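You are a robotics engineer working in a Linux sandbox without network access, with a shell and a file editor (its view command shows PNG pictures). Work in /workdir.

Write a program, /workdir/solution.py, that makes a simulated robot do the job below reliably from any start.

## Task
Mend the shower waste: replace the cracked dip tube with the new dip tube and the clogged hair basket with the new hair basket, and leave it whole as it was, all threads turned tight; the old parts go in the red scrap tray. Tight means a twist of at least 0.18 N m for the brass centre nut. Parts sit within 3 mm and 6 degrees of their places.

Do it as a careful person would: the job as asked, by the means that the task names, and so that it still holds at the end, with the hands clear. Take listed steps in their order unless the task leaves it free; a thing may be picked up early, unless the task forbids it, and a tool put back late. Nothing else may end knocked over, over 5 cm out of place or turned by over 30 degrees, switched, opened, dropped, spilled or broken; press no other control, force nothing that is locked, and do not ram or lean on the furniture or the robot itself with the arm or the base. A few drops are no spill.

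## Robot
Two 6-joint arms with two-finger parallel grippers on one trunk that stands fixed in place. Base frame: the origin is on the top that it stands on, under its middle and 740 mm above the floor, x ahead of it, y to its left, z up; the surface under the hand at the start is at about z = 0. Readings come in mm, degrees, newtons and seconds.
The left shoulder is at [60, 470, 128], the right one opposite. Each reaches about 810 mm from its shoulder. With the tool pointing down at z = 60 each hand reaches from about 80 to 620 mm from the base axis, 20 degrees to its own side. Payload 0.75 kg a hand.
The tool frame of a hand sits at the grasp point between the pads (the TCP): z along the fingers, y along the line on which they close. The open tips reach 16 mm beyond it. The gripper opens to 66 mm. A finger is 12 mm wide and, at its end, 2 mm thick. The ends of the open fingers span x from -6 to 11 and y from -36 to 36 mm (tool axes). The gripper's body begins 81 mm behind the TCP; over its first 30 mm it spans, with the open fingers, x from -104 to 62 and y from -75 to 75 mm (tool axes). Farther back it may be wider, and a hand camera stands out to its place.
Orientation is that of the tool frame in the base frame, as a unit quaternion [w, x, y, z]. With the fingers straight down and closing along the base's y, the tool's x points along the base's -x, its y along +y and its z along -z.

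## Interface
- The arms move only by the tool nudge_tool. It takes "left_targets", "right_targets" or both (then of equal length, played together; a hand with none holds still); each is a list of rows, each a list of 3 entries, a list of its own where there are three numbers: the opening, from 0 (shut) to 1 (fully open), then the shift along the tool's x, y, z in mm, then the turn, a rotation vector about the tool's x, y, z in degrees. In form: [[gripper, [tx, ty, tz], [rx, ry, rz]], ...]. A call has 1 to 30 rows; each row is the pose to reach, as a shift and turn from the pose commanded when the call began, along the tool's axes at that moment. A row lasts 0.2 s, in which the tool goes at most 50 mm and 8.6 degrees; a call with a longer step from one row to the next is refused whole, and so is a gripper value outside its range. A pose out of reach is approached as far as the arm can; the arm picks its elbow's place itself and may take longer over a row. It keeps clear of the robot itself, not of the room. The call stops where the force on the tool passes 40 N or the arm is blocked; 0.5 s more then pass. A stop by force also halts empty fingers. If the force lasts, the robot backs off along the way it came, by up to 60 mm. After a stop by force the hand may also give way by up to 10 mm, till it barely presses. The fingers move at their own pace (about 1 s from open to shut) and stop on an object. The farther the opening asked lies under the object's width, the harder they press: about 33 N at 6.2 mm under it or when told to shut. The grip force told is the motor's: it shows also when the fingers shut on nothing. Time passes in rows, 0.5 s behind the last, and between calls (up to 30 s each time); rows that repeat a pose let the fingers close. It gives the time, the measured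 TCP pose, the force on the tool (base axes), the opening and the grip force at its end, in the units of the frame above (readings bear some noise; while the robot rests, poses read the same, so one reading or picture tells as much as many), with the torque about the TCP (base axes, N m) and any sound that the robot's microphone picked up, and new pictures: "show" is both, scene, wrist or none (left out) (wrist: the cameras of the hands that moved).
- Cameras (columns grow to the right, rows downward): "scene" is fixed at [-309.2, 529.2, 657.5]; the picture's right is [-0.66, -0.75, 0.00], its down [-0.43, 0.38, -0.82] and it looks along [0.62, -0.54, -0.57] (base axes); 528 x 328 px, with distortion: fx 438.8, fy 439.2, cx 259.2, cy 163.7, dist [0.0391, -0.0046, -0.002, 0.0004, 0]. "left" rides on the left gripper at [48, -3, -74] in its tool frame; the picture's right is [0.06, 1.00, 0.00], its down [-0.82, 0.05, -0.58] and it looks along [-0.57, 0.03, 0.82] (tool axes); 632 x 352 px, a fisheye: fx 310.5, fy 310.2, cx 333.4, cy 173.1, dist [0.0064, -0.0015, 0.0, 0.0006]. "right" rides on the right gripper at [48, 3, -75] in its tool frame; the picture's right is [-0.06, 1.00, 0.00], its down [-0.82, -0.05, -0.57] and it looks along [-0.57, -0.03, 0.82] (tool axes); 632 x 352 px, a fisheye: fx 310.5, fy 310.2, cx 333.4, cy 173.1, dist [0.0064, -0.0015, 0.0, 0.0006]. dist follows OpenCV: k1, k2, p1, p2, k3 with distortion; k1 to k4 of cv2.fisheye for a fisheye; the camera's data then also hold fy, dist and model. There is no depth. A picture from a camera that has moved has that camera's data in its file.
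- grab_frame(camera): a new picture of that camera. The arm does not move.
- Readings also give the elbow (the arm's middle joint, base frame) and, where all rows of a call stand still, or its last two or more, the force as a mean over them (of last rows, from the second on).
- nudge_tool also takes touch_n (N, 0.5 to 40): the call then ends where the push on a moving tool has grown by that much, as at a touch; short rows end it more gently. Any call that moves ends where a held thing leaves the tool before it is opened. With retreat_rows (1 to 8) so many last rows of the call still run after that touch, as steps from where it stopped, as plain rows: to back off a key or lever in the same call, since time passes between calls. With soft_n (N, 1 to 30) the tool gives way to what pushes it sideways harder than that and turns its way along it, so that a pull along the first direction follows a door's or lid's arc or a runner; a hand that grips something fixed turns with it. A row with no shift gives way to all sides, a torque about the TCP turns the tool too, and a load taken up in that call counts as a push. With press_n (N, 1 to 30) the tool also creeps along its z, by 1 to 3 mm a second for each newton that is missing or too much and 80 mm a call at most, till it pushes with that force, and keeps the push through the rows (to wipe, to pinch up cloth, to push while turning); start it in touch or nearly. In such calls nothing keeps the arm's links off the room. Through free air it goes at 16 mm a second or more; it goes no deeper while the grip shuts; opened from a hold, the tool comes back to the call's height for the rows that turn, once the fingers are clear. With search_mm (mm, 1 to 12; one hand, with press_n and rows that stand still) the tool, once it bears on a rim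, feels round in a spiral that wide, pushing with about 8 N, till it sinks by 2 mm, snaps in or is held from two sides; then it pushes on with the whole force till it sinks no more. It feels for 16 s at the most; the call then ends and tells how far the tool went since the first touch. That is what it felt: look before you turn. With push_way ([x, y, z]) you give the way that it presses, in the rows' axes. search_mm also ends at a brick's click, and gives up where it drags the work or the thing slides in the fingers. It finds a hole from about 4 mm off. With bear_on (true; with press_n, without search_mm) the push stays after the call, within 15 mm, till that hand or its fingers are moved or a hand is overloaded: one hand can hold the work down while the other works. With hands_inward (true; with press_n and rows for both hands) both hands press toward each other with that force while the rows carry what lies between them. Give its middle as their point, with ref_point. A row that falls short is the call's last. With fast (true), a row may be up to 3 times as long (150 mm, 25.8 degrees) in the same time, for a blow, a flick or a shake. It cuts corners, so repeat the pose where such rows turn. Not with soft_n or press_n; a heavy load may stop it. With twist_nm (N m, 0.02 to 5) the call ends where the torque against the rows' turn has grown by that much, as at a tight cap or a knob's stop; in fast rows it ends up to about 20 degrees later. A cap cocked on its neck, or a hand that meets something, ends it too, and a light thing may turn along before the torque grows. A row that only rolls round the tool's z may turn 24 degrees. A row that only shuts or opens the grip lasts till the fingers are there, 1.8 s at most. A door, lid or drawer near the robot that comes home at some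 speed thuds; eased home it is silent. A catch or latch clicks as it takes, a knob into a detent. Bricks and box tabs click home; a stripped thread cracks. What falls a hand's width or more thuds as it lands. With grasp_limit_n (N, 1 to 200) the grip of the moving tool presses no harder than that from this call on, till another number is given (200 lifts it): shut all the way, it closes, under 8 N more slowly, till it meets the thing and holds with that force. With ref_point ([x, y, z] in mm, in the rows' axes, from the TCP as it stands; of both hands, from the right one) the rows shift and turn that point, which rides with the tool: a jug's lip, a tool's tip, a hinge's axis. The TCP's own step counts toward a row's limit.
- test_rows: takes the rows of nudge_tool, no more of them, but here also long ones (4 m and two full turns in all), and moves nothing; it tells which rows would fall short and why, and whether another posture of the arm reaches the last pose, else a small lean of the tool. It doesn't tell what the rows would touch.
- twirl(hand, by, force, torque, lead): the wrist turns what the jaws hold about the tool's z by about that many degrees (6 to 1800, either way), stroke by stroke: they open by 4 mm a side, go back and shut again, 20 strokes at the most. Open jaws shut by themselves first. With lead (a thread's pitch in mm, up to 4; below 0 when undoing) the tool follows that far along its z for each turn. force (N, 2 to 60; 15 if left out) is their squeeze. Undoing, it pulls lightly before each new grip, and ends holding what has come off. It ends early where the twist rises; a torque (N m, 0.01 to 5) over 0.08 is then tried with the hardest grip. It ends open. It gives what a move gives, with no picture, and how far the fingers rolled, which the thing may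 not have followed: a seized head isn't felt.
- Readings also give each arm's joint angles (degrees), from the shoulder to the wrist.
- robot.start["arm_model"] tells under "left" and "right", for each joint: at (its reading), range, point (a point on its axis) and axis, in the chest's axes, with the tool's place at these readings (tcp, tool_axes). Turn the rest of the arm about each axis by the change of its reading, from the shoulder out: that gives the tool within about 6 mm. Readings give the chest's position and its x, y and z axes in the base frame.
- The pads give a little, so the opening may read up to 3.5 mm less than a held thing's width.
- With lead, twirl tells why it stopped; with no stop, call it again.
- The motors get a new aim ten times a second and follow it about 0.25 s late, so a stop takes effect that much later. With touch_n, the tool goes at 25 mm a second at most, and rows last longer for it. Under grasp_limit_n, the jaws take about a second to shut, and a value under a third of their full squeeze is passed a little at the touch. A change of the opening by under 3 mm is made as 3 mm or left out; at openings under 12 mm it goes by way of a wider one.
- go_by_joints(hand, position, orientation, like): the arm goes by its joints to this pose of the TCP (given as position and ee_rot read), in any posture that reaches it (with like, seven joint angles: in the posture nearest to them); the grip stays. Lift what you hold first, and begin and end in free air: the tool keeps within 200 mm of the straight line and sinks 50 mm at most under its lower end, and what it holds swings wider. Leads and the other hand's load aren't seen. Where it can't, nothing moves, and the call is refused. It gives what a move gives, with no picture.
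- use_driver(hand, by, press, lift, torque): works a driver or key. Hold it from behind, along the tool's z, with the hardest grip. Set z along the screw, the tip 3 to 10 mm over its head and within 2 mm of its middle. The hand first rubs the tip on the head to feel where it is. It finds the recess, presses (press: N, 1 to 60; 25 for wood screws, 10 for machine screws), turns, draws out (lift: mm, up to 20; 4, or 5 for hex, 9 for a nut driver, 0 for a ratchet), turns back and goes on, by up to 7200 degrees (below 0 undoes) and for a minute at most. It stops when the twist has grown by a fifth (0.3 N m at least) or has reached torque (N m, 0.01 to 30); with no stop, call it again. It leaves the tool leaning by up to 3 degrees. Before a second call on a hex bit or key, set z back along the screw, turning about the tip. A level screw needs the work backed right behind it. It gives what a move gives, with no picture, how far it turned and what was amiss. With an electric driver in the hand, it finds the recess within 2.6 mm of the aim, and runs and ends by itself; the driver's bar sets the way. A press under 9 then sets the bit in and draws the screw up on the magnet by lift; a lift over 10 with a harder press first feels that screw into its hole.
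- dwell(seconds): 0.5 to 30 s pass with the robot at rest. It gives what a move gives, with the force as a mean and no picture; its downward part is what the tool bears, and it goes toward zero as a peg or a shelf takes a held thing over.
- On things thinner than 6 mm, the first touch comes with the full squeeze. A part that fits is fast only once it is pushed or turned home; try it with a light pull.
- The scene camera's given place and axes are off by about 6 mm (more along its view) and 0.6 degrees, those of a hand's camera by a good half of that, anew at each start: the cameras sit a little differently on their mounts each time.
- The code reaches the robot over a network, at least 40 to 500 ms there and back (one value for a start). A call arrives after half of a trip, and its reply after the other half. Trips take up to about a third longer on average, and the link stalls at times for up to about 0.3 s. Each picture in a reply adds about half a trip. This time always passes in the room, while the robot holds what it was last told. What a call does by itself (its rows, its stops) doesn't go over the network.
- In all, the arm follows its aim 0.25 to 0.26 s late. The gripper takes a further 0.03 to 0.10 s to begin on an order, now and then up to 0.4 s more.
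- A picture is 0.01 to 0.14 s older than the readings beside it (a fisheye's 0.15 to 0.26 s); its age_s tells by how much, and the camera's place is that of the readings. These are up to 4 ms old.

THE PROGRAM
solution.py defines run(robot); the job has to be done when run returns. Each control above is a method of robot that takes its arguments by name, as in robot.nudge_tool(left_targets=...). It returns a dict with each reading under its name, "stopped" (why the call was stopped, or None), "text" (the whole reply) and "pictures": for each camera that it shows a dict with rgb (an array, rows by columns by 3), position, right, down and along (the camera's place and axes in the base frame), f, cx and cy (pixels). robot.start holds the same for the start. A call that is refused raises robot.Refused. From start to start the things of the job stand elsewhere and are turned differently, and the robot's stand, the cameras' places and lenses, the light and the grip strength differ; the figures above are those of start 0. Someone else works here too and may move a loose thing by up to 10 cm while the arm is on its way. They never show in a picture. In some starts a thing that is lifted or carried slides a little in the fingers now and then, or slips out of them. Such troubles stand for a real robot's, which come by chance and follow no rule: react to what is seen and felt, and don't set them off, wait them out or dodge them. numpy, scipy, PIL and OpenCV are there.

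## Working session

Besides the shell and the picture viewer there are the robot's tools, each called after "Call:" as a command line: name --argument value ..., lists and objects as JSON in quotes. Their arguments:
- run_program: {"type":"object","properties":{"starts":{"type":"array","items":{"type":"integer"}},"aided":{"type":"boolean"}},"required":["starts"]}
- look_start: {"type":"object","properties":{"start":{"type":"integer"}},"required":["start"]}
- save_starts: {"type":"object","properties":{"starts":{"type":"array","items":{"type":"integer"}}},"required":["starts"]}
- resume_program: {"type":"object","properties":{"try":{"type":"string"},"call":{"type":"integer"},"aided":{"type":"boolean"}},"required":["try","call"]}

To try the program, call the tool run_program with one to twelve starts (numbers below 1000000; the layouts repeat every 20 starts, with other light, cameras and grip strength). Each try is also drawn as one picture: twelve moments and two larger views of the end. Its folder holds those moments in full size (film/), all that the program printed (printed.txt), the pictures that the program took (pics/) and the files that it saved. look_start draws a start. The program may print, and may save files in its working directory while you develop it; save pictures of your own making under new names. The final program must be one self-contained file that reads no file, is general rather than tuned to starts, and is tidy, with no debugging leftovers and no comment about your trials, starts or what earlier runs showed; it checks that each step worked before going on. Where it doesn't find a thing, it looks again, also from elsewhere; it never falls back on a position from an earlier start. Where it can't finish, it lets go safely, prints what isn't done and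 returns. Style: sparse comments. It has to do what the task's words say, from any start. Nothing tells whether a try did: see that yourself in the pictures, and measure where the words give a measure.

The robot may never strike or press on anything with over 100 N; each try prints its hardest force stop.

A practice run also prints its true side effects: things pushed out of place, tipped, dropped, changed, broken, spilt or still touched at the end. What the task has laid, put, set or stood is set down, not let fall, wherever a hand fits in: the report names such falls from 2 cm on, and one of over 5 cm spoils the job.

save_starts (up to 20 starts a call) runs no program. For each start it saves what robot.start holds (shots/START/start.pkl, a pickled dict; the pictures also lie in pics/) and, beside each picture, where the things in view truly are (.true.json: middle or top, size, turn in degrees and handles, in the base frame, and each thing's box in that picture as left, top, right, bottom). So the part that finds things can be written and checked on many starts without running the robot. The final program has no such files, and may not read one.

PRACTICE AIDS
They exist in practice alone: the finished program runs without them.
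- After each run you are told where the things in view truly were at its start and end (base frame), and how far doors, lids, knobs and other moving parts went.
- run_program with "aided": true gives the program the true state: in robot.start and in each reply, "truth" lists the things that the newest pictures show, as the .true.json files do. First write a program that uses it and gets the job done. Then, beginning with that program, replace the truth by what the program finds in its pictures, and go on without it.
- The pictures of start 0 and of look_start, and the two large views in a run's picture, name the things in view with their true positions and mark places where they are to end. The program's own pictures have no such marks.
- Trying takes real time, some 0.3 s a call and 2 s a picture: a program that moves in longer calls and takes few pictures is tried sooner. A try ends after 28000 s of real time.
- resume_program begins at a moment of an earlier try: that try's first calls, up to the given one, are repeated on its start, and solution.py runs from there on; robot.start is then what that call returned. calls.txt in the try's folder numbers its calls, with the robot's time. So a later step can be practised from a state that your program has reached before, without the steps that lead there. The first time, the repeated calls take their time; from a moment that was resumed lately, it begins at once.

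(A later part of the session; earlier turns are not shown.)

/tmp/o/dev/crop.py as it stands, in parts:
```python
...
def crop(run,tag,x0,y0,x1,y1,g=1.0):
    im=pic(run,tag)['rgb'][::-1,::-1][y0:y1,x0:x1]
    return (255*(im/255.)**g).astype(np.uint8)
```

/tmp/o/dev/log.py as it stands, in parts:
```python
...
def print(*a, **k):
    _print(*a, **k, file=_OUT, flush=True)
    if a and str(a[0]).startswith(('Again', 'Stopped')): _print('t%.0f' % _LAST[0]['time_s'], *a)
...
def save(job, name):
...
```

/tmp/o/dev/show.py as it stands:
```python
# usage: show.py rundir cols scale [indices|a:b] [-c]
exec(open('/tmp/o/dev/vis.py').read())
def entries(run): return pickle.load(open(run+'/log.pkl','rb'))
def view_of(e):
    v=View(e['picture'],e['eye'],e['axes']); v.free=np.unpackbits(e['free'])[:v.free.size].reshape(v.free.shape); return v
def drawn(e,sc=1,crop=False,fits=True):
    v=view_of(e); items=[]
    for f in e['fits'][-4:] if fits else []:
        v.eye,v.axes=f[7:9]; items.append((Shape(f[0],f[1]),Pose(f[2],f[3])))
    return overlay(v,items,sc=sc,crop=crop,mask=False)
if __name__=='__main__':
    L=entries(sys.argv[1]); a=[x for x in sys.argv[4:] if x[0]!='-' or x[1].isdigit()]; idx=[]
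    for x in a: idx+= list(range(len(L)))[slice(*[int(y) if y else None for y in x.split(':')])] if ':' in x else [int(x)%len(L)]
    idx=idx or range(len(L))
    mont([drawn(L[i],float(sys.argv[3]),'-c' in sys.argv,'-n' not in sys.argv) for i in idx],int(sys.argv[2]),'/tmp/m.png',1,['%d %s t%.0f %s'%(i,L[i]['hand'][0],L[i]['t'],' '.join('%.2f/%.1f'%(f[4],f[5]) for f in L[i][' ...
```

Call:
run_program --starts '[234,235,236,237,238,239,240,241,242,243,244,245]'

```text
start 234: the program crashed; ended at 320 s after 146 calls; force stops 0; side effects: sw nut is still touched; picture: runs/060_start234/film.png
truly, at the start (base frame, mm): shower waste body middle [365.0, 11.0, 45.0], turned -93.0 degrees; new dip tube middle [358.0, 238.0, 30.0], turned -95.0 degrees; new hair basket middle [253.0, 290.0, 19.0], turned 153.0 degrees; chrome waste cover middle [354.0, 11.0, 90.0], turned -93.0 degrees; cracked dip tube middle [354.0, 11.0, 42.0], turned -93.0 degrees; clogged hair basket middle [354.0, 11.0, 60.0], turned -93.0 degrees; red scrap tray top [275.0, -191.0, 4.0], turned -84.0 degrees; waste spares tray middle [315.0, 262.0, 19.0], turned -95.0 degrees; red scrap tray middle [275.0, -191.0, 14.0], turned -84.0 degrees; shower waste leaflet middle [577.0, 0.0, 133.0], turned -92.0 degrees
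truly, at the end (base frame, mm): shower waste body middle [365.0, 10.0, 45.0], turned -91.0 degrees; new dip tube middle [358.0, 238.0, 30.0], turned -95.0 degrees; new hair basket middle [253.0, 290.0, 19.0], turned 153.0 degrees; brass centre nut middle [353.0, 13.0, 110.0], turned -28.0 degrees; chrome waste cover middle [62.0, 202.0, 23.0], turned -93.0 degrees; cracked dip tube middle [354.0, 11.0, 42.0], turned -91.0 degrees; clogged hair basket middle [354.0, 11.0, 60.0], turned -90.0 degrees; red scrap tray top [275.0, -191.0, 4.0], turned -84.0 degrees; shower waste leaflet middle [577.0, 0.0, 133.0], turned -92.0 degrees; red scrap tray middle [275.0, -191.0, 14.0], turned -84.0 degrees; waste spares tray middle [315.0, 262.0, 19.0], turned -95.0 degrees
Traceback (most recent call last):
  File "solution.py", line 1451, in run
    job.attempt(steps[0][1])
    ~~~~~~~~~~~^^^^^^^^^^^^^
  File "solution.py", line 1423, in attempt
    return step()
  File "solution.py", line 1303, in undo_nut
    return self.park(arm, yaw)
           ~~~~~~~~~^^^^^^^^^^
  File "solution.py", line 1115, in park
    if self.clearance(part, arm.grasp, *arm.placing(spot, way)) > 5 and arm.manages(*arm.placing(spot, way))]
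       ~~~~~~~~~~~~~~^^^^^^^^^^^^^^^^^^^^^^^^^^^^^^^^^^^^^^^^^^
  File "solution.py", line 971, in clearance
    points = np.vstack([points, points + rise(part, position) * UP])
                                         ~~~~^^^^^^^^^^^^^^^^
  File "solution.py", line 769, in rise
    return max(22, part.top()[2] - position[2] + 28)
                   ~~~~~~~~^^
  File "solution.py", line 695, in top
    return np.r_[self.middle()[:2], self.shape.extent(self.pose)[1]]
                 ~~~~~~~~~~~^^
  File "solution.py", line 692, in middle
    return self.pose.at(self.shape.height / 2)
           ^^^^^^^^^^^^
AttributeError: 'NoneType' object has no attribute 'at'

start 235: the program crashed; ended at 267 s after 130 calls; force stops 0; side effects: sw nut is still touched; picture: runs/060_start235/film.png
truly, at the start (base frame, mm): shower waste body middle [294.0, 8.0, 45.0], turned -87.0 degrees; new dip tube middle [307.0, 240.0, 30.0], turned -95.0 degrees; new hair basket middle [220.0, 293.0, 19.0], turned 1.0 degrees; chrome waste cover middle [284.0, 7.0, 90.0], turned -87.0 degrees; red scrap tray top [255.0, -202.0, 4.0], turned -97.0 degrees; shower waste leaflet middle [521.0, 53.0, 133.0], turned -91.0 degrees; waste spares tray middle [264.0, 264.0, 19.0], turned -95.0 degrees; red scrap tray middle [255.0, -202.0, 14.0], turned -97.0 degrees
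truly, at the end (base frame, mm): shower waste body middle [296.0, 6.0, 45.0], turned -86.0 degrees; new dip tube middle [307.0, 240.0, 30.0], turned -95.0 degrees; new hair basket middle [220.0, 293.0, 19.0], turned 1.0 degrees; brass centre nut middle [285.0, 5.0, 117.0], turned -29.0 degrees; chrome waste cover middle [47.0, 198.0, 23.0], turned -86.0 degrees; cracked dip tube middle [285.0, 5.0, 42.0], turned -86.0 degrees; clogged hair basket middle [285.0, 6.0, 60.0], turned -98.0 degrees; red scrap tray top [255.0, -202.0, 4.0], turned -97.0 degrees; shower waste leaflet middle [521.0, 53.0, 133.0], turned -91.0 degrees; red scrap tray middle [255.0, -202.0, 14.0], turned -97.0 degrees; waste spares tray middle [264.0, 264.0, 19.0], turned -95.0 degrees; tap grease tub middle [430.0, -510.0, 20.0], turned -110.0 degrees
Traceback (most recent call last):
  File "solution.py", line 1451, in run
    job.attempt(steps[0][1])
    ~~~~~~~~~~~^^^^^^^^^^^^^
  File "solution.py", line 1423, in attempt
    return step()
  File "solution.py", line 1303, in undo_nut
    return self.park(arm, yaw)
           ~~~~~~~~~^^^^^^^^^^
  File "solution.py", line 1115, in park
    if self.clearance(part, arm.grasp, *arm.placing(spot, way)) > 5 and arm.manages(*arm.placing(spot, way))]
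       ~~~~~~~~~~~~~~^^^^^^^^^^^^^^^^^^^^^^^^^^^^^^^^^^^^^^^^^^
  File "solution.py", line 971, in clearance
    points = np.vstack([points, points + rise(part, position) * UP])
                                         ~~~~^^^^^^^^^^^^^^^^
  File "solution.py", line 769, in rise
    return max(22, part.top()[2] - position[2] + 28)
                   ~~~~~~~~^^
  File "solution.py", line 695, in top
    return np.r_[self.middle()[:2], self.shape.extent(self.pose)[1]]
                 ~~~~~~~~~~~^^
  File "solution.py", line 692, in middle
    return self.pose.at(self.shape.height / 2)
           ^^^^^^^^^^^^
AttributeError: 'NoneType' object has no attribute 'at'

start 236: the program crashed; ended at 309 s after 140 calls; force stops 0; side effects: sw nut is still touched; picture: runs/060_start236/film.png
truly, at the start (base frame, mm): shower waste body middle [354.0, 11.0, 45.0], turned -100.0 degrees; new dip tube middle [356.0, 234.0, 30.0], turned -89.0 degrees; new hair basket middle [261.0, 275.0, 19.0], turned -158.0 degrees; chrome waste cover middle [344.0, 13.0, 90.0], turned -100.0 degrees; cracked dip tube middle [344.0, 13.0, 42.0], turned -100.0 degrees; red scrap tray top [265.0, -251.0, 4.0], turned -73.0 degrees; waste spares tray middle [310.0, 254.0, 19.0], turned -89.0 degrees; red scrap tray middle [265.0, -251.0, 14.0], turned -73.0 degrees; shower waste leaflet middle [569.0, 4.0, 133.0], turned -93.0 degrees
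truly, at the end (base frame, mm): shower waste body middle [354.0, 12.0, 45.0], turned -99.0 degrees; new dip tube middle [356.0, 234.0, 30.0], turned -89.0 degrees; new hair basket middle [261.0, 275.0, 19.0], turned -158.0 degrees; brass centre nut middle [344.0, 15.0, 112.0], turned -35.0 degrees; chrome waste cover middle [60.0, 202.0, 23.0], turned -100.0 degrees; cracked dip tube middle [344.0, 14.0, 42.0], turned -99.0 degrees; clogged hair basket middle [344.0, 14.0, 60.0], turned -99.0 degrees; red scrap tray top [265.0, -251.0, 4.0], turned -73.0 degrees; shower waste leaflet middle [569.0, 4.0, 133.0], turned -93.0 degrees; red scrap tray middle [265.0, -251.0, 14.0], turned -73.0 degrees; waste spares tray middle [310.0, 254.0, 19.0], turned -89.0 degrees
Traceback (most recent call last):
  File "solution.py", line 1451, in run
    job.attempt(steps[0][1])
    ~~~~~~~~~~~^^^^^^^^^^^^^
  File "solution.py", line 1423, in attempt
    return step()
  File "solution.py", line 1303, in undo_nut
    return self.park(arm, yaw)
           ~~~~~~~~~^^^^^^^^^^
  File "solution.py", line 1115, in park
    if self.clearance(part, arm.grasp, *arm.placing(spot, way)) > 5 and arm.manages(*arm.placing(spot, way))]
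       ~~~~~~~~~~~~~~^^^^^^^^^^^^^^^^^^^^^^^^^^^^^^^^^^^^^^^^^^
  File "solution.py", line 971, in clearance
    points = np.vstack([points, points + rise(part, position) * UP])
                                         ~~~~^^^^^^^^^^^^^^^^
  File "solution.py", line 769, in rise
    return max(22, part.top()[2] - position[2] + 28)
                   ~~~~~~~~^^
  File "solution.py", line 695, in top
    return np.r_[self.middle()[:2], self.shape.extent(self.pose)[1]]
                 ~~~~~~~~~~~^^
  File "solution.py", line 692, in middle
    return self.pose.at(self.shape.height / 2)
           ^^^^^^^^^^^^
AttributeError: 'NoneType' object has no attribute 'at'

start 237: the program crashed; ended at 271 s after 132 calls; force stops 0; side effects: sw nut is still touched; picture: runs/060_start237/film.png
truly, at the start (base frame, mm): shower waste body middle [263.0, -2.0, 45.0], turned -113.0 degrees; new dip tube middle [320.0, 215.0, 30.0], turned -90.0 degrees; new hair basket middle [205.0, 195.0, 21.0], turned -90.0 degrees; chrome waste cover middle [254.0, 3.0, 90.0], turned -113.0 degrees; red scrap tray top [254.0, -267.0, 4.0], turned -116.0 degrees; shower waste leaflet middle [522.0, -5.0, 133.0], turned -90.0 degrees; waste spares tray middle [275.0, 235.0, 19.0], turned -90.0 degrees; red scrap tray middle [254.0, -267.0, 14.0], turned -116.0 degrees
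truly, at the end (base frame, mm): shower waste body middle [264.0, -3.0, 45.0], turned -112.0 degrees; new dip tube middle [320.0, 215.0, 30.0], turned -90.0 degrees; new hair basket middle [205.0, 195.0, 21.0], turned -90.0 degrees; brass centre nut middle [256.0, 1.0, 114.0], turned -34.0 degrees; chrome waste cover middle [57.0, 202.0, 23.0], turned -113.0 degrees; cracked dip tube middle [255.0, 1.0, 42.0], turned -112.0 degrees; clogged hair basket middle [255.0, 1.0, 60.0], turned -112.0 degrees; red scrap tray top [254.0, -267.0, 4.0], turned -116.0 degrees; red scrap tray middle [254.0, -267.0, 14.0], turned -116.0 degrees; waste spares tray middle [275.0, 235.0, 19.0], turned -90.0 degrees; shower waste leaflet middle [522.0, -5.0, 133.0], turned -90.0 degrees; tap grease tub middle [430.0, -560.0, 20.0], turned -110.0 degrees
Traceback (most recent call last):
  File "solution.py", line 1451, in run
    job.attempt(steps[0][1])
    ~~~~~~~~~~~^^^^^^^^^^^^^
  File "solution.py", line 1423, in attempt
    return step()
  File "solution.py", line 1303, in undo_nut
    return self.park(arm, yaw)
           ~~~~~~~~~^^^^^^^^^^
  File "solution.py", line 1115, in park
    if self.clearance(part, arm.grasp, *arm.placing(spot, way)) > 5 and arm.manages(*arm.placing(spot, way))]
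       ~~~~~~~~~~~~~~^^^^^^^^^^^^^^^^^^^^^^^^^^^^^^^^^^^^^^^^^^
  File "solution.py", line 971, in clearance
    points = np.vstack([points, points + rise(part, position) * UP])
                                         ~~~~^^^^^^^^^^^^^^^^
  File "solution.py", line 769, in rise
    return max(22, part.top()[2] - position[2] + 28)
                   ~~~~~~~~^^
  File "solution.py", line 695, in top
    return np.r_[self.middle()[:2], self.shape.extent(self.pose)[1]]
                 ~~~~~~~~~~~^^
  File "solution.py", line 692, in middle
    return self.pose.at(self.shape.height / 2)
           ^^^^^^^^^^^^
AttributeError: 'NoneType' object has no attribute 'at'

start 238: the program crashed; ended at 297 s after 139 calls; force stops 0; side effects: sw nut is still touched; picture: runs/060_start238/film.png
truly, at the start (base frame, mm): shower waste body middle [249.0, 43.0, 45.0], turned -109.0 degrees; new dip tube middle [362.0, 328.0, 28.0], turned -102.0 degrees; new hair basket middle [256.0, 301.0, 19.0], turned -82.0 degrees; chrome waste cover middle [240.0, 46.0, 90.0], turned -109.0 degrees; cracked dip tube middle [240.0, 46.0, 42.0], turned -109.0 degrees; red scrap tray top [308.0, -236.0, 4.0], turned -83.0 degrees; waste spares tray middle [297.0, 279.0, 19.0], turned -99.0 degrees; red scrap tray middle [308.0, -236.0, 14.0], turned -83.0 degrees; shower waste leaflet middle [569.0, 90.0, 133.0], turned -89.0 degrees; thread tape reel middle [462.0, 607.0, 23.0], turned -90.0 degrees; thread tape reel middle [460.0, 610.0, 8.0], turned -90.0 degrees
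truly, at the end (base frame, mm): shower waste body middle [252.0, 39.0, 45.0], turned -108.0 degrees; new dip tube middle [362.0, 328.0, 28.0], turned -102.0 degrees; new hair basket middle [256.0, 301.0, 19.0], turned -82.0 degrees; brass centre nut middle [241.0, 42.0, 114.0], turned -27.0 degrees; chrome waste cover middle [65.0, 198.0, 23.0], turned -104.0 degrees; cracked dip tube middle [242.0, 42.0, 42.0], turned -108.0 degrees; clogged hair basket middle [242.0, 42.0, 60.0], turned -108.0 degrees; red scrap tray top [308.0, -236.0, 4.0], turned -83.0 degrees; waste spares tray middle [297.0, 279.0, 19.0], turned -99.0 degrees; red scrap tray middle [308.0, -236.0, 14.0], turned -83.0 degrees; shower waste leaflet middle [569.0, 90.0, 133.0], turned -89.0 degrees; tap grease tub middle [480.0, -510.0, 20.0], turned -110.0 degrees
Traceback (most recent call last):
  File "solution.py", line 1451, in run
    job.attempt(steps[0][1])
    ~~~~~~~~~~~^^^^^^^^^^^^^
  File "solution.py", line 1423, in attempt
    return step()
  File "solution.py", line 1303, in undo_nut
    return self.park(arm, yaw)
           ~~~~~~~~~^^^^^^^^^^
  File "solution.py", line 1115, in park
    if self.clearance(part, arm.grasp, *arm.placing(spot, way)) > 5 and arm.manages(*arm.placing(spot, way))]
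       ~~~~~~~~~~~~~~^^^^^^^^^^^^^^^^^^^^^^^^^^^^^^^^^^^^^^^^^^
  File "solution.py", line 971, in clearance
    points = np.vstack([points, points + rise(part, position) * UP])
                                         ~~~~^^^^^^^^^^^^^^^^
  File "solution.py", line 769, in rise
    return max(22, part.top()[2] - position[2] + 28)
                   ~~~~~~~~^^
  File "solution.py", line 695, in top
    return np.r_[self.middle()[:2], self.shape.extent(self.pose)[1]]
                 ~~~~~~~~~~~^^
  File "solution.py", line 692, in middle
    return self.pose.at(self.shape.height / 2)
           ^^^^^^^^^^^^
AttributeError: 'NoneType' object has no attribute 'at'

start 239: the program crashed; ended at 282 s after 136 calls; force stops 0; side effects: sw nut is still touched; picture: runs/060_start239/film.png
truly, at the start (base frame, mm): shower waste body middle [268.0, 22.0, 45.0], turned -97.0 degrees; new dip tube middle [326.0, 303.0, 28.0], turned 13.0 degrees; new hair basket middle [319.0, 187.0, 19.0], turned -78.0 degrees; chrome waste cover middle [257.0, 23.0, 90.0], turned -97.0 degrees; clogged hair basket middle [257.0, 23.0, 60.0], turned -97.0 degrees; red scrap tray top [260.0, -191.0, 4.0], turned -100.0 degrees; red scrap tray middle [260.0, -191.0, 14.0], turned -100.0 degrees; waste spares tray middle [325.0, 235.0, 19.0], turned -90.0 degrees; shower waste leaflet middle [573.0, -36.0, 133.0], turned -91.0 degrees
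truly, at the end (base frame, mm): shower waste body middle [268.0, 22.0, 45.0], turned -96.0 degrees; new dip tube middle [326.0, 303.0, 28.0], turned 13.0 degrees; new hair basket middle [319.0, 187.0, 19.0], turned -78.0 degrees; brass centre nut middle [258.0, 24.0, 113.0], turned -29.0 degrees; chrome waste cover middle [71.0, 200.0, 23.0], turned -98.0 degrees; cracked dip tube middle [258.0, 23.0, 42.0], turned -96.0 degrees; clogged hair basket middle [258.0, 24.0, 60.0], turned -96.0 degrees; red scrap tray top [260.0, -191.0, 4.0], turned -100.0 degrees; red scrap tray middle [260.0, -191.0, 14.0], turned -100.0 degrees; waste spares tray middle [325.0, 235.0, 19.0], turned -90.0 degrees; shower waste leaflet middle [573.0, -36.0, 133.0], turned -91.0 degrees; tap grease tub middle [480.0, -560.0, 20.0], turned -110.0 degrees
Traceback (most recent call last):
  File "solution.py", line 1451, in run
    job.attempt(steps[0][1])
    ~~~~~~~~~~~^^^^^^^^^^^^^
  File "solution.py", line 1423, in attempt
    return step()
  File "solution.py", line 1303, in undo_nut
    return self.park(arm, yaw)
           ~~~~~~~~~^^^^^^^^^^
  File "solution.py", line 1115, in park
    if self.clearance(part, arm.grasp, *arm.placing(spot, way)) > 5 and arm.manages(*arm.placing(spot, way))]
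       ~~~~~~~~~~~~~~^^^^^^^^^^^^^^^^^^^^^^^^^^^^^^^^^^^^^^^^^^
  File "solution.py", line 971, in clearance
    points = np.vstack([points, points + rise(part, position) * UP])
                                         ~~~~^^^^^^^^^^^^^^^^
  File "solution.py", line 769, in rise
    return max(22, part.top()[2] - position[2] + 28)
                   ~~~~~~~~^^
  File "solution.py", line 695, in top
    return np.r_[self.middle()[:2], self.shape.extent(self.pose)[1]]
                 ~~~~~~~~~~~^^
  File "solution.py", line 692, in middle
    return self.pose.at(self.shape.height / 2)
           ^^^^^^^^^^^^
AttributeError: 'NoneType' object has no attribute 'at'

start 240: the program crashed; ended at 277 s after 135 calls; force stops 0; side effects: sw nut is still touched; picture: runs/060_start240/film.png
truly, at the start (base frame, mm): shower waste body middle [285.0, -32.0, 45.0], turned -95.0 degrees; new dip tube middle [269.0, 302.0, 28.0], turned -171.0 degrees; new hair basket middle [263.0, 166.0, 19.0], turned -88.0 degrees; chrome waste cover middle [275.0, -31.0, 90.0], turned -95.0 degrees; cracked dip tube middle [275.0, -31.0, 42.0], turned -95.0 degrees; red scrap tray top [252.0, -283.0, 4.0], turned -108.0 degrees; waste spares tray middle [275.0, 235.0, 19.0], turned -90.0 degrees; shower waste leaflet middle [533.0, -52.0, 133.0], turned -90.0 degrees; red scrap tray middle [252.0, -283.0, 14.0], turned -108.0 degrees
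truly, at the end (base frame, mm): shower waste body middle [285.0, -34.0, 45.0], turned -95.0 degrees; new dip tube middle [269.0, 302.0, 28.0], turned -171.0 degrees; new hair basket middle [263.0, 166.0, 19.0], turned -88.0 degrees; brass centre nut middle [275.0, -33.0, 115.0], turned -28.0 degrees; chrome waste cover middle [59.0, -201.0, 23.0], turned -96.0 degrees; cracked dip tube middle [275.0, -33.0, 42.0], turned -95.0 degrees; clogged hair basket middle [275.0, -33.0, 60.0], turned -95.0 degrees; red scrap tray top [252.0, -283.0, 4.0], turned -108.0 degrees; shower waste leaflet middle [533.0, -52.0, 133.0], turned -90.0 degrees; waste spares tray middle [275.0, 235.0, 19.0], turned -90.0 degrees; red scrap tray middle [252.0, -283.0, 14.0], turned -108.0 degrees; thread tape reel middle [412.0, 557.0, 23.0], turned -90.0 degrees; thread tape reel middle [410.0, 560.0, 8.0], turned -90.0 degrees
Traceback (most recent call last):
  File "solution.py", line 1451, in run
    job.attempt(steps[0][1])
    ~~~~~~~~~~~^^^^^^^^^^^^^
  File "solution.py", line 1423, in attempt
    return step()
  File "solution.py", line 1303, in undo_nut
    return self.park(arm, yaw)
           ~~~~~~~~~^^^^^^^^^^
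  File "solution.py", line 1115, in park
    if self.clearance(part, arm.grasp, *arm.placing(spot, way)) > 5 and arm.manages(*arm.placing(spot, way))]
       ~~~~~~~~~~~~~~^^^^^^^^^^^^^^^^^^^^^^^^^^^^^^^^^^^^^^^^^^
  File "solution.py", line 971, in clearance
    points = np.vstack([points, points + rise(part, position) * UP])
                                         ~~~~^^^^^^^^^^^^^^^^
  File "solution.py", line 769, in rise
    return max(22, part.top()[2] - position[2] + 28)
                   ~~~~~~~~^^
  File "solution.py", line 695, in top
    return np.r_[self.middle()[:2], self.shape.extent(self.pose)[1]]
                 ~~~~~~~~~~~^^
  File "solution.py", line 692, in middle
    return self.pose.at(self.shape.height / 2)
           ^^^^^^^^^^^^
AttributeError: 'NoneType' object has no attribute 'at'

start 241: the program crashed; ended at 314 s after 138 calls; force stops 0; side effects: sw nut is still touched; picture: runs/060_start241/film.png
truly, at the start (base frame, mm): shower waste body middle [204.0, -27.0, 45.0], turned -76.0 degrees; new dip tube middle [316.0, 295.0, 28.0], turned 53.0 degrees; new hair basket middle [199.0, 262.0, 19.0], turned -167.0 degrees; chrome waste cover middle [194.0, -29.0, 90.0], turned -76.0 degrees; red scrap tray top [285.0, -242.0, 4.0], turned -91.0 degrees; waste spares tray middle [275.0, 235.0, 19.0], turned -90.0 degrees; shower waste leaflet middle [527.0, -18.0, 133.0], turned -88.0 degrees; red scrap tray middle [285.0, -242.0, 14.0], turned -91.0 degrees
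truly, at the end (base frame, mm): shower waste body middle [205.0, -25.0, 45.0], turned -74.0 degrees; new dip tube middle [316.0, 295.0, 28.0], turned 53.0 degrees; new hair basket middle [199.0, 262.0, 19.0], turned -167.0 degrees; brass centre nut middle [195.0, -28.0, 115.0], turned -30.0 degrees; chrome waste cover middle [64.0, -206.0, 23.0], turned -80.0 degrees; cracked dip tube middle [195.0, -27.0, 42.0], turned -74.0 degrees; clogged hair basket middle [195.0, -27.0, 60.0], turned -74.0 degrees; red scrap tray middle [285.0, -242.0, 14.0], turned -91.0 degrees; waste spares tray middle [275.0, 235.0, 19.0], turned -90.0 degrees; shower waste leaflet middle [527.0, -18.0, 133.0], turned -88.0 degrees; thread tape reel middle [412.0, 557.0, 23.0], turned -90.0 degrees; thread tape reel middle [410.0, 560.0, 8.0], turned -90.0 degrees
Traceback (most recent call last):
  File "solution.py", line 1451, in run
    job.attempt(steps[0][1])
    ~~~~~~~~~~~^^^^^^^^^^^^^
  File "solution.py", line 1423, in attempt
    return step()
  File "solution.py", line 1303, in undo_nut
    return self.park(arm, yaw)
           ~~~~~~~~~^^^^^^^^^^
  File "solution.py", line 1115, in park
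    if self.clearance(part, arm.grasp, *arm.placing(spot, way)) > 5 and arm.manages(*arm.placing(spot, way))]
       ~~~~~~~~~~~~~~^^^^^^^^^^^^^^^^^^^^^^^^^^^^^^^^^^^^^^^^^^
  File "solution.py", line 971, in clearance
    points = np.vstack([points, points + rise(part, position) * UP])
                                         ~~~~^^^^^^^^^^^^^^^^
  File "solution.py", line 769, in rise
    return max(22, part.top()[2] - position[2] + 28)
                   ~~~~~~~~^^
  File "solution.py", line 695, in top
    return np.r_[self.middle()[:2], self.shape.extent(self.pose)[1]]
                 ~~~~~~~~~~~^^
  File "solution.py", line 692, in middle
    return self.pose.at(self.shape.height / 2)
           ^^^^^^^^^^^^
AttributeError: 'NoneType' object has no attribute 'at'

start 242: the program ran to its end; ended at 809 s after 460 calls; force stops 0; side effects: none; picture: runs/060_start242/film.png
truly, at the start (base frame, mm): shower waste body middle [354.0, -116.0, 45.0], turned -70.0 degrees; new dip tube middle [362.0, 187.0, 29.0], turned -21.0 degrees; new hair basket middle [250.0, 154.0, 19.0], turned -1.0 degrees; chrome waste cover middle [344.0, -120.0, 90.0], turned -70.0 degrees; red scrap tray top [288.0, -349.0, 4.0], turned -87.0 degrees; red scrap tray middle [288.0, -349.0, 14.0], turned -87.0 degrees; waste spares tray middle [302.0, 144.0, 19.0], turned -88.0 degrees; shower waste leaflet middle [570.0, -100.0, 133.0], turned -90.0 degrees
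truly, at the end (base frame, mm): shower waste body middle [341.0, -118.0, 45.0], turned 10.0 degrees; new dip tube middle [343.0, -128.0, 42.0], turned -44.0 degrees; new hair basket middle [343.0, -128.0, 60.0], turned -8.0 degrees; brass centre nut middle [343.0, -128.0, 82.0], turned -33.0 degrees; chrome waste cover middle [343.0, -128.0, 90.0], turned -73.0 degrees; cracked dip tube middle [332.0, -345.0, 28.0], turned -14.0 degrees; clogged hair basket middle [236.0, -350.0, 19.0], turned -6.0 degrees; red scrap tray top [288.0, -349.0, 4.0], turned -87.0 degrees; red scrap tray middle [288.0, -349.0, 14.0], turned -87.0 degrees; waste spares tray middle [302.0, 144.0, 19.0], turned -88.0 degrees; thread tape reel middle [462.0, 457.0, 23.0], turned -90.0 degrees; thread tape reel middle [460.0, 460.0, 8.0], turned -90.0 degrees
Again: the nut got away.

start 243: the program crashed; ended at 315 s after 140 calls; force stops 0; side effects: sw nut is still touched; picture: runs/060_start243/film.png
truly, at the start (base frame, mm): shower waste body middle [335.0, 52.0, 45.0], turned -131.0 degrees; new dip tube middle [387.0, 342.0, 29.0], turned 110.0 degrees; new hair basket middle [250.0, 266.0, 21.0], turned -90.0 degrees; chrome waste cover middle [327.0, 59.0, 90.0], turned -131.0 degrees; cracked dip tube middle [327.0, 59.0, 42.0], turned -131.0 degrees; red scrap tray top [283.0, -230.0, 4.0], turned -113.0 degrees; waste spares tray middle [320.0, 306.0, 19.0], turned -90.0 degrees; red scrap tray middle [283.0, -230.0, 14.0], turned -113.0 degrees; shower waste leaflet middle [576.0, 117.0, 133.0], turned -91.0 degrees; thread tape reel middle [462.0, 607.0, 23.0], turned -90.0 degrees; thread tape reel middle [460.0, 610.0, 8.0], turned -90.0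 degrees
truly, at the end (base frame, mm): shower waste body middle [338.0, 49.0, 45.0], turned -130.0 degrees; new dip tube middle [387.0, 342.0, 29.0], turned 110.0 degrees; new hair basket middle [250.0, 266.0, 21.0], turned -90.0 degrees; brass centre nut middle [330.0, 56.0, 115.0], turned -62.0 degrees; chrome waste cover middle [67.0, 202.0, 23.0], turned -131.0 degrees; cracked dip tube middle [330.0, 55.0, 42.0], turned -130.0 degrees; clogged hair basket middle [330.0, 55.0, 60.0], turned -130.0 degrees; red scrap tray top [283.0, -230.0, 4.0], turned -113.0 degrees; shower waste leaflet middle [576.0, 117.0, 133.0], turned -91.0 degrees; red scrap tray middle [283.0, -230.0, 14.0], turned -113.0 degrees; waste spares tray middle [320.0, 306.0, 19.0], turned -90.0 degrees; tap grease tub middle [480.0, -510.0, 20.0], turned -110.0 degrees
Traceback (most recent call last):
  File "solution.py", line 1451, in run
    job.attempt(steps[0][1])
    ~~~~~~~~~~~^^^^^^^^^^^^^
  File "solution.py", line 1423, in attempt
    return step()
  File "solution.py", line 1303, in undo_nut
    return self.park(arm, yaw)
           ~~~~~~~~~^^^^^^^^^^
  File "solution.py", line 1115, in park
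    if self.clearance(part, arm.grasp, *arm.placing(spot, way)) > 5 and arm.manages(*arm.placing(spot, way))]
       ~~~~~~~~~~~~~~^^^^^^^^^^^^^^^^^^^^^^^^^^^^^^^^^^^^^^^^^^
  File "solution.py", line 971, in clearance
    points = np.vstack([points, points + rise(part, position) * UP])
                                         ~~~~^^^^^^^^^^^^^^^^
  File "solution.py", line 769, in rise
    return max(22, part.top()[2] - position[2] + 28)
                   ~~~~~~~~^^
  File "solution.py", line 695, in top
    return np.r_[self.middle()[:2], self.shape.extent(self.pose)[1]]
                 ~~~~~~~~~~~^^
  File "solution.py", line 692, in middle
    return self.pose.at(self.shape.height / 2)
           ^^^^^^^^^^^^
AttributeError: 'NoneType' object has no attribute 'at'

start 244: the program crashed; ended at 268 s after 129 calls; force stops 0; side effects: sw nut is still touched; picture: runs/060_start244/film.png
truly, at the start (base frame, mm): shower waste body middle [349.0, -59.0, 45.0], turned -76.0 degrees; new dip tube middle [347.0, 194.0, 30.0], turned -93.0 degrees; new hair basket middle [257.0, 218.0, 20.0], turned 9.0 degrees; chrome waste cover middle [339.0, -62.0, 90.0], turned -76.0 degrees; cracked dip tube middle [339.0, -62.0, 42.0], turned -76.0 degrees; red scrap tray top [275.0, -305.0, 4.0], turned -76.0 degrees; waste spares tray middle [303.0, 216.0, 19.0], turned -93.0 degrees; shower waste leaflet middle [579.0, -43.0, 133.0], turned -88.0 degrees; red scrap tray middle [275.0, -305.0, 14.0], turned -76.0 degrees
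truly, at the end (base frame, mm): shower waste body middle [347.0, -61.0, 45.0], turned -75.0 degrees; new dip tube middle [347.0, 194.0, 30.0], turned -93.0 degrees; new hair basket middle [257.0, 218.0, 20.0], turned 9.0 degrees; brass centre nut middle [337.0, -63.0, 115.0], turned -27.0 degrees; chrome waste cover middle [70.0, -198.0, 23.0], turned -75.0 degrees; cracked dip tube middle [337.0, -64.0, 42.0], turned -75.0 degrees; clogged hair basket middle [337.0, -64.0, 60.0], turned -75.0 degrees; red scrap tray top [275.0, -305.0, 4.0], turned -76.0 degrees; shower waste leaflet middle [579.0, -43.0, 133.0], turned -88.0 degrees; red scrap tray middle [275.0, -305.0, 14.0], turned -76.0 degrees; waste spares tray middle [303.0, 216.0, 19.0], turned -93.0 degrees
Traceback (most recent call last):
  File "solution.py", line 1451, in run
    job.attempt(steps[0][1])
    ~~~~~~~~~~~^^^^^^^^^^^^^
  File "solution.py", line 1423, in attempt
    return step()
  File "solution.py", line 1303, in undo_nut
    return self.park(arm, yaw)
           ~~~~~~~~~^^^^^^^^^^
  File "solution.py", line 1115, in park
    if self.clearance(part, arm.grasp, *arm.placing(spot, way)) > 5 and arm.manages(*arm.placing(spot, way))]
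       ~~~~~~~~~~~~~~^^^^^^^^^^^^^^^^^^^^^^^^^^^^^^^^^^^^^^^^^^
  File "solution.py", line 971, in clearance
    points = np.vstack([points, points + rise(part, position) * UP])
                                         ~~~~^^^^^^^^^^^^^^^^
  File "solution.py", line 769, in rise
    return max(22, part.top()[2] - position[2] + 28)
                   ~~~~~~~~^^
  File "solution.py", line 695, in top
    return np.r_[self.middle()[:2], self.shape.extent(self.pose)[1]]
                 ~~~~~~~~~~~^^
  File "solution.py", line 692, in middle
    return self.pose.at(self.shape.height / 2)
           ^^^^^^^^^^^^
AttributeError: 'NoneType' object has no attribute 'at'

start 245: the program crashed; ended at 312 s after 133 calls; force stops 0; side effects: sw nut is still touched; picture: runs/060_start245/film.png
truly, at the start (base frame, mm): shower waste body middle [158.0, -14.0, 45.0], turned -94.0 degrees; new dip tube middle [266.0, 227.0, 30.0], turned -90.0 degrees; new hair basket middle [151.0, 206.0, 21.0], turned -90.0 degrees; chrome waste cover middle [148.0, -13.0, 90.0], turned -94.0 degrees; cracked dip tube middle [148.0, -13.0, 42.0], turned -94.0 degrees; red scrap tray top [183.0, -254.0, 4.0], turned -99.0 degrees; shower waste leaflet middle [483.0, 43.0, 133.0], turned -90.0 degrees; red scrap tray middle [183.0, -254.0, 14.0], turned -99.0 degrees; waste spares tray middle [221.0, 247.0, 19.0], turned -90.0 degrees
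truly, at the end (base frame, mm): shower waste body middle [156.0, -17.0, 45.0], turned -92.0 degrees; new dip tube middle [266.0, 227.0, 30.0], turned -90.0 degrees; new hair basket middle [151.0, 206.0, 21.0], turned -90.0 degrees; brass centre nut middle [146.0, -18.0, 115.0], turned -29.0 degrees; chrome waste cover middle [-8.0, -197.0, 23.0], turned -94.0 degrees; cracked dip tube middle [146.0, -17.0, 42.0], turned -92.0 degrees; clogged hair basket middle [146.0, -17.0, 60.0], turned -92.0 degrees; red scrap tray top [183.0, -254.0, 4.0], turned -99.0 degrees; waste spares tray middle [221.0, 247.0, 19.0], turned -90.0 degrees; red scrap tray middle [183.0, -254.0, 14.0], turned -99.0 degrees; shower waste leaflet middle [483.0, 43.0, 133.0], turned -90.0 degrees; thread tape reel middle [362.0, 557.0, 23.0], turned -90.0 degrees; thread tape reel middle [360.0, 560.0, 8.0], turned -90.0 degrees
Traceback (most recent call last):
  File "solution.py", line 1451, in run
    job.attempt(steps[0][1])
    ~~~~~~~~~~~^^^^^^^^^^^^^
  File "solution.py", line 1423, in attempt
    return step()
  File "solution.py", line 1303, in undo_nut
    return self.park(arm, yaw)
           ~~~~~~~~~^^^^^^^^^^
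  File "solution.py", line 1115, in park
    if self.clearance(part, arm.grasp, *arm.placing(spot, way)) > 5 and arm.manages(*arm.placing(spot, way))]
       ~~~~~~~~~~~~~~^^^^^^^^^^^^^^^^^^^^^^^^^^^^^^^^^^^^^^^^^^
  File "solution.py", line 971, in clearance
    points = np.vstack([points, points + rise(part, position) * UP])
                                         ~~~~^^^^^^^^^^^^^^^^
  File "solution.py", line 769, in rise
    return max(22, part.top()[2] - position[2] + 28)
                   ~~~~~~~~^^
  File "solution.py", line 695, in top
    return np.r_[self.middle()[:2], self.shape.extent(self.pose)[1]]
                 ~~~~~~~~~~~^^
  File "solution.py", line 692, in middle
    return self.pose.at(self.shape.height / 2)
           ^^^^^^^^^^^^
AttributeError: 'NoneType' object has no attribute 'at'
```

```bash
cd /workdir; ls runs/060_start242; head -c 1500 runs/060_start242/calls.txt; echo; cat dev/ls.py; cat dev/show.py; cat dev/log.py
```

```text
calls.txt
film
film.png
pics
printed.txt
solution.py
1 2.3 s nudge_tool
2 3.0 s nudge_tool
3 5.2 s nudge_tool
4 6.0 s nudge_tool
5 8.4 s nudge_tool
6 9.2 s nudge_tool
7 14.0 s nudge_tool
8 14.8 s nudge_tool
9 17.4 s nudge_tool
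10 18.2 s nudge_tool
11 20.4 s nudge_tool
12 21.2 s nudge_tool
13 23.6 s nudge_tool
14 24.3 s nudge_tool
15 29.1 s nudge_tool
16 29.9 s nudge_tool
17 37.5 s nudge_tool
18 38.3 s nudge_tool
19 41.7 s nudge_tool
20 42.5 s nudge_tool
21 45.9 s nudge_tool
22 46.7 s nudge_tool
23 51.7 s nudge_tool
24 55.5 s nudge_tool
25 56.2 s nudge_tool
26 59.2 s nudge_tool
27 60.0 s nudge_tool
28 63.2 s nudge_tool
29 64.0 s nudge_tool
30 67.2 s nudge_tool
31 74.8 s nudge_tool
32 75.6 s nudge_tool
33 77.6 s nudge_tool
34 78.4 s nudge_tool
35 80.4 s nudge_tool
36 81.2 s nudge_tool
37 84.4 s nudge_tool
38 85.2 s nudge_tool
39 87.2 s nudge_tool
40 88.0 s nudge_tool
41 90.0 s nudge_tool
42 90.7 s nudge_tool
43 93.6 s nudge_tool
44 97.0 s nudge_tool
45 97.8 s nudge_tool
46 99.4 s nudge_tool
47 103.3 s nudge_tool
48 106.9 s nudge_tool
49 107.7 s nudge_tool
50 109.5 s nudge_tool
51 110.8 s nudge_tool
52 112.0 s nudge_tool
53 113.2 s nudge_tool
54 114.3 s nudge_tool
55 115.1 s nudge_tool
56 116.7 s nudge_tool
57 117.4 s nudge_tool
58 119.0 s nudge_tool
59 120.2 s nudge_tool
60 122.6 s nudge_tool
61 123.8 s nudge_tool
62 124.6 s nudge_tool
63 125.9 s nudge_tool
64 127.1 s nudge_tool
65 128.1 s nudge_tool
66 129.2 s nudge_tool
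67 130.4 s nudge_tool
68 131.6 s nudge_tool
69 132.7 s nudge_tool
70 134.5 s nudge_tool
71 138.1 s nudge_tool
# usage: ls.py run t0 t1 [names...] : looks and moves in a time window
import sys,pickle,numpy as np
np.set_printoptions(precision=1,suppress=True,linewidth=200)
r=sys.argv[1]; t0,t1=map(float,sys.argv[2:4]); names=sys.argv[4:]
L=pickle.load(open(r+'/log.pkl','rb')); M=pickle.load(open(r+'/moves.pkl','rb')); out=[]
for i,e in enumerate(L):
    if t0<=e['t']<=t1:
        s='look %d %s w%.1f '%(i,e['hand'][0],e['width'])+' | '.join('%s tilt%.1f %.2f/%.2f'%(f[2],np.degrees(np.arccos(f[3][2])),f[4],f[5]) for f in e['fits'][-3:])
        for t in e['truth'] or []:
            if 'centre' in t and any(n in t['name'] for n in names): s+='\n        T %s %s tilt %s z%s'%(t['name'],t['centre'],t['tilt'],t['foot_top_z'])
        out.append((e['t'],s))
for m in M:
    if t0<=m[1]<=t1: out.append((m[1],'  move %s %s'%(m[0][0],m[5])))
for t,s in sorted(out): print('%.0f'%t,s)
# usage: show.py rundir cols scale [indices|a:b] [-c]
exec(open('/workdir/dev/vis.py').read())
def entries(run): return pickle.load(open(run+'/log.pkl','rb'))
def view_of(e):
    v=View(e['picture'],e['eye'],e['axes']); v.free=np.unpackbits(e['free'])[:v.free.size].reshape(v.free.shape); return v
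def drawn(e,sc=1,crop=False,fits=True):
    v=view_of(e); items=[]
    for f in e['fits'][-4:] if fits else []:
        v.eye,v.axes=f[7:9]; items.append((Shape(f[0],f[1]),Pose(f[2],f[3])))
    return overlay(v,items,sc=sc,crop=crop,mask=False)
if __name__=='__main__':
    L=entries(sys.argv[1]); a=[x for x in sys.argv[4:] if x[0]!='-' or x[1].isdigit()]; idx=[]
    for x in a: idx+= list(range(len(L)))[slice(*[int(y) if y else None for y in x.split(':')])] if ':' in x else [int(x)%len(L)]
    idx=idx or range(len(L))
    mont([drawn(L[i],float(sys.argv[3]),'-c' in sys.argv,'-n' not in sys.argv) for i in idx],int(sys.argv[2]),'/tmp/m.png',1,['%d %s t%.0f %s'%(i,L[i]['hand'][0],L[i]['t'],' '.join('%.2f/%.1f'%(f[4],f[5]) for f in L[i]['fits'][-4:])) for i in idx])


import pickle as _pk, time as _tm
np.set_printoptions(precision=1, suppress=True, linewidth=200)
_LOG = []
_OUT = open('dev.txt', 'w'); _print = print
def print(*a, **k):
    _print(*a, **k, file=_OUT, flush=True)
    if a and str(a[0]).startswith(('Again', 'Stopped')): _print('t%.0f' % _LAST[0]['time_s'], *a)
_look = Arm.look
def _logged(self):
    v = _look(self)
    d = self.reply
    _LOG.append(dict(t=d['time_s'], hand=self.name, picture=d['pictures'][self.name], eye=v.eye, axes=v.axes, free=np.packbits(v.free), position=self.position, tool=self.axes, width=self.width, truth=d.get('truth'), fits=[]))
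    v.entry = _LOG[-1]
    return v
Arm.look = _logged
_fit = View.fit
def _fitted(self, shape, prior, *a, **k):
    p = _fit(self, shape, prior, *a, **k)
    if hasattr(self, 'entry'): self.entry['fits'].append((shape.edges, shape.solids, p.foot, p.axis, p.score, p.seen, prior.foot, self.eye, self.axes))
    return p
View.fit = _fitted
def dump():
    _pk.dump(_LOG, open('log.pkl', 'wb'))
def tr(arm, *names):
    for t in arm.reply.get('truth', []):
        if 'centre' in t and any(n in t['name'] for n in names): print('     T', t['name'], t['centre'], 'yaw', t['yaw'], 'tilt', t['tilt'], t['foot_top_z'])
def say(arm, tag=''):
    d = arm.reply
    x = [l for l in d['text'].split('\n') if not l.startswith(('time_s', 'left_', 'right_', 'chest', 'left joints', 'right joints', 'truth'))]
    print(f"{d['time_s']:.0f} {arm.name[0]} {tag}", arm.position, 'F', d[arm.name + '_force'], 'Tz', d[arm.name + '_wrist_torque'][2], 'w', arm.width, d['stopped'] or '', *x)
def save(job, name):
    def plain(x):
        if isinstance(x, Pose): return ('Pose', x.foot, x.axis)
        if isinstance(x, (Thing, Arm)): return ('ref', next(k for k, v in vars(job).items() if v is x))
        if isinstance(x, list): return [plain(y) for y in x]
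        return x
    st = {k: plain(getattr(job, k)) for k in ('stack', 'tray', 'room', 'worker', 'helper', 'filled')}
    for k, v in vars(job).items():
        if isinstance(v, Thing): st[k + '.pose'] = plain(v.pose)
    for k in ('left', 'right'):
        for a in ('offsets', 'eye', 'gaze', 'lead', 'grip', 'load', 'hold'): st[k + '.' + a] = plain(getattr(getattr(job, k), a))
    _pk.dump((st, job.left.robot.start['arm_model']), open(name, 'wb'))
    print('[%s call %d]' % (name, _CALLS[0]))
def load(robot, path):
    st, model = _pk.load(open(path, 'rb'))
    global camera_mount
    camera_mount = lambda *a: (None, None)
    robot.start.setdefault('pictures', {}).update(left=None, right=None)
    robot.start['arm_model'] = model
    job = Job(robot)
    def rich(x):
        if isinstance(x, tuple) and isinstance(x[0], str): return Pose(*x[1:]) if x[0] == 'Pose' else getattr(job, x[1])
        return [rich(y) for y in x] if isinstance(x, list) else x
    for k, v in st.items():
        o, _, a = k.rpartition('.'); setattr(getattr(job, o) if o else job, a, rich(v))
    for a in job.arms: a.read(robot.start)
    job.restack(job.stack)
    return job
_CALLS = [-2]
_read = Arm.read
_LAST = [None]
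def _counted(self, reply):
    if reply is not _LAST[0] and reply['time_s'] > 0 and reply is not getattr(self, 'reply', None):
        _CALLS[0] = max(_CALLS[0], 0) + 1
        x = [l for l in reply['text'].split('\n') if not l.startswith(('time_s', 'left_', 'right_', 'chest', 'left joints', 'right joints', 'truth', 'stops so far')) and l.strip()]
        if x: print('  !', _CALLS[0], reply['time_s'], self.name, ' | '.join(x)[:200])
    _LAST[0] = reply
    return _read(self, reply)
Arm.read = _counted
def _trace(cls, name):
    f = getattr(cls, name)
    def g(self, *a, **k):
        tag = ' '.join(getattr(x, 'name', '') for x in a if hasattr(x, 'name'))
        print('%d t%.0f %s %s' % (_CALLS[0], _LAST[0]['time_s'], name, tag))
        return f(self, *a, **k)
    setattr(cls, name, g)
for _n in 'search examine pick_up locate take park insert hold_down open_cover undo_nut scrap fit_spare do_up_nut close_cover leave'.split():
    if hasattr(Job, _n): _trace(Job, _n)
_MOVES = []
_send = Arm.send
def _sent(self, aims, **k):
    q0 = self.joints
    r = _send(self, aims, **k)
    _MOVES.append((self.name, r['time_s'], q0, self.solve(*aims[-1], self.joints - self.offsets) + self.offsets, self.joints, self.position))
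    return r
Arm.send = _sent
_dump = dump
def dump():
    _dump(); _pk.dump(_MOVES, open('moves.pkl', 'wb'))

_RESUME = None
_steps = Job.steps
def _saving(self):
    def wrap(k, f):
        def g():
            if k and not (_RESUME and k == _RESUME[1]): save(self, 's%d.pkl' % k)
            try: return f()
            finally: dump()
        return g
    return [(n, wrap(k, f)) for k, (n, f) in enumerate(_steps(self))][_RESUME[1] if _RESUME else 0:_STOP]
Job.steps = _saving
_STOP = None
def resume(path, k):
    global _RESUME, Job
    _RESUME = path, k
    real = Job
    def fake(robot):
        global Job
        Job = real
        return load(robot, '/workdir/runs/%s/s%d.pkl' % (path, k))
    Job = fake

_leave = Job.leave
def _left(self):
    try: _leave(self)
    finally: dump()
Job.leave = _left
TRUE = {'cover': 'chrome waste cover', 'nut': 'brass centre nut', 'clogged basket': 'clogged hair basket', 'cracked tube': 'cracked dip tube', 'new tube': 'new dip tube', 'new basket': 'new hair basket'}
```

View /workdir/runs/060_start242/film.png

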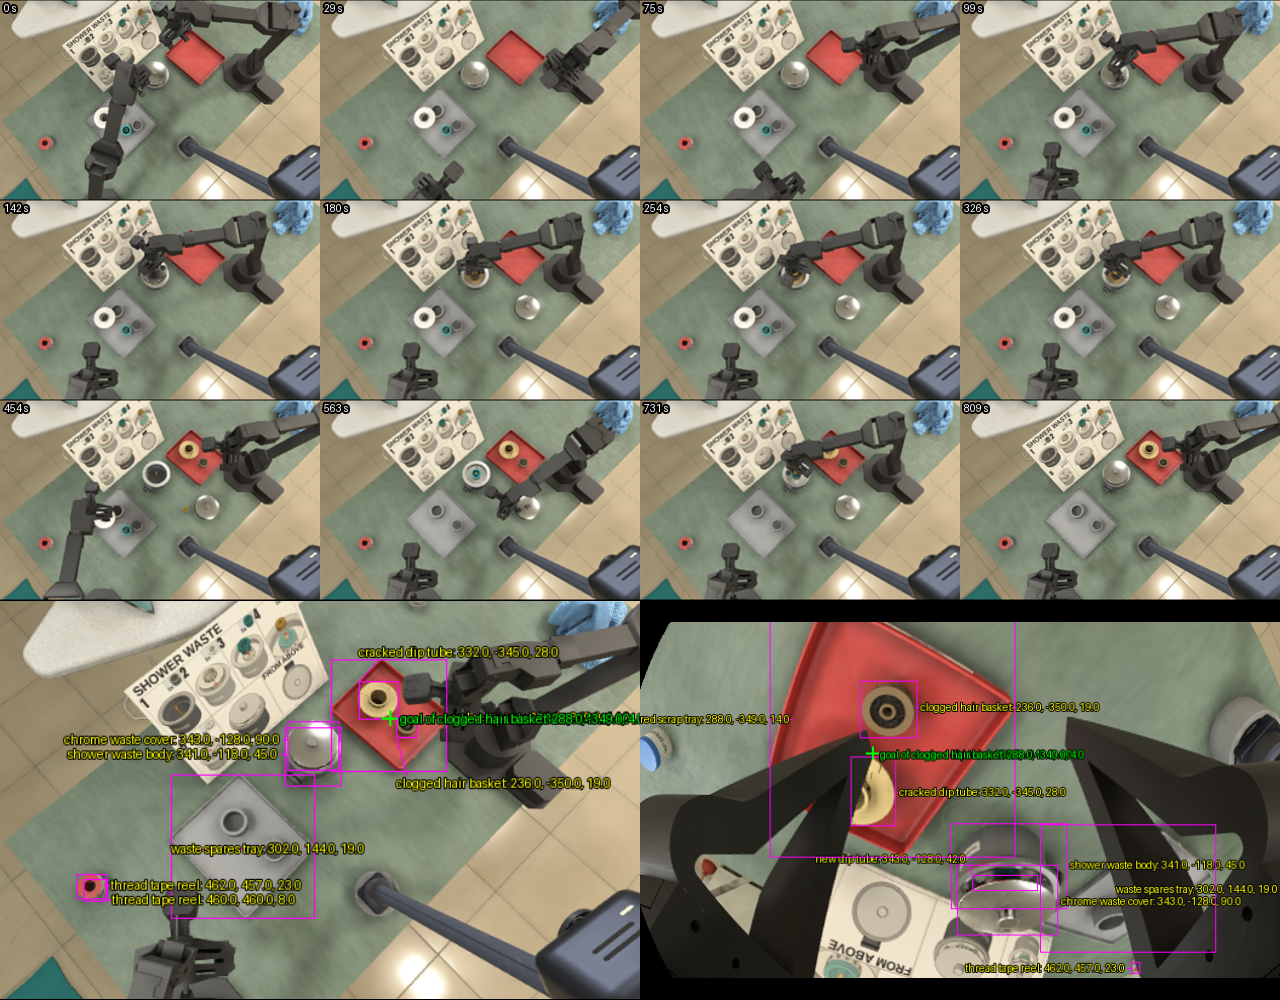

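```bash
cd /workdir; ls runs/060_start242/pics | grep png | tr '\n' ' '; ls runs/060_start242/film; grep -v "nudge_tool$" runs/060_start242/calls.txt | head; python3 - <<'E'
from PIL import Image
import glob
fs=sorted(glob.glob('/workdir/runs/060_start242/film/*'))
print(Image.open(fs[0]).size)
E
```

```text
000_left.png 000_right.png 000_scene.png 002_left.png 005_left.png 007_left.png 010_left.png 012_right.png 015_right.png 017_right.png 020_right.png 023_left.png 025_left.png 028_left.png 032_right.png 035_right.png 037_right.png 042_left.png 044_left.png 047_left.png 049_right.png 052_right.png 054_right.png 058_right.png 064_left.png 071_left.png 073_right.png 079_right.png 095_right.png 105_right.png 108_right.png 113_right.png 121_right.png 131_right.png 139_right.png 148_right.png 156_right.png 164_right.png 166_right.png 169_right.png 171_right.png 173_right.png 177_right.png 181_right.png 189_right.png 199_right.png 203_right.png 212_right.png 217_right.png 220_right.png 226_right.png 229_right.png 238_right.png 240_right.png 245_right.png 248_right.png 254_right.png 257_right.png 265_right.png 270_left.png 278_left.png 285_left.png 291_left.png 294_left.png 301_left.png 306_left.png 313_left.png 319_left.png 321_left.png 324_left.png 332_left.png 337_right.png 339_right.png 344_right.png 350_right.png 352_right.png 354_right.png 359_right.png 366_right.png 375_right.png 386_right.png 394_right.png 401_right.png 410_right.png 417_right.png 424_right.png 431_right.png 438_right.png 444_right.png 454_right.png 461_right.png 479_right.png 482_right.png 488_right.png 494_right.png 497_right.png 500_right.png 509_right.png 00_0s.png
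01_29s.png
02_75s.png
03_99s.png
04_142s.png
05_180s.png
06_254s.png
07_326s.png
08_454s.png
09_563s.png
10_731s.png
11_809s.png
(640, 400)
```

```bash
cd /workdir; python3 - <<'E'
from PIL import Image, ImageDraw
import glob
fs=sorted(glob.glob('/workdir/runs/060_start242/film/*'))
W=Image.new('RGB',(6*210,2*210))
for i,f in enumerate(fs):
    im=Image.open(f).crop((310-70,150-70,310+70,150+70)).resize((210,210),Image.LANCZOS); ImageDraw.Draw(im).text((2,2),f.split('/')[-1],fill='yellow'); W.paste(im,(i%6*210,i//6*210))
W.save('/tmp/m.png')
ids=[95,105,113,131,148,164,169,171,173,177,181,212,240,350,366,401,431,444,454,461,479,494]
W=Image.new('RGB',(6*237,4*132))
for i,k in enumerate(ids):
    im=Image.open('/workdir/runs/060_start242/pics/%03d_right.png'%k).resize((237,132),Image.LANCZOS); ImageDraw.Draw(im).text((2,2),str(k),fill='yellow'); W.paste(im,(i%6*237,i//6*132))
W.save('/tmp/m2.png')
E
```

```text
(no output)
```

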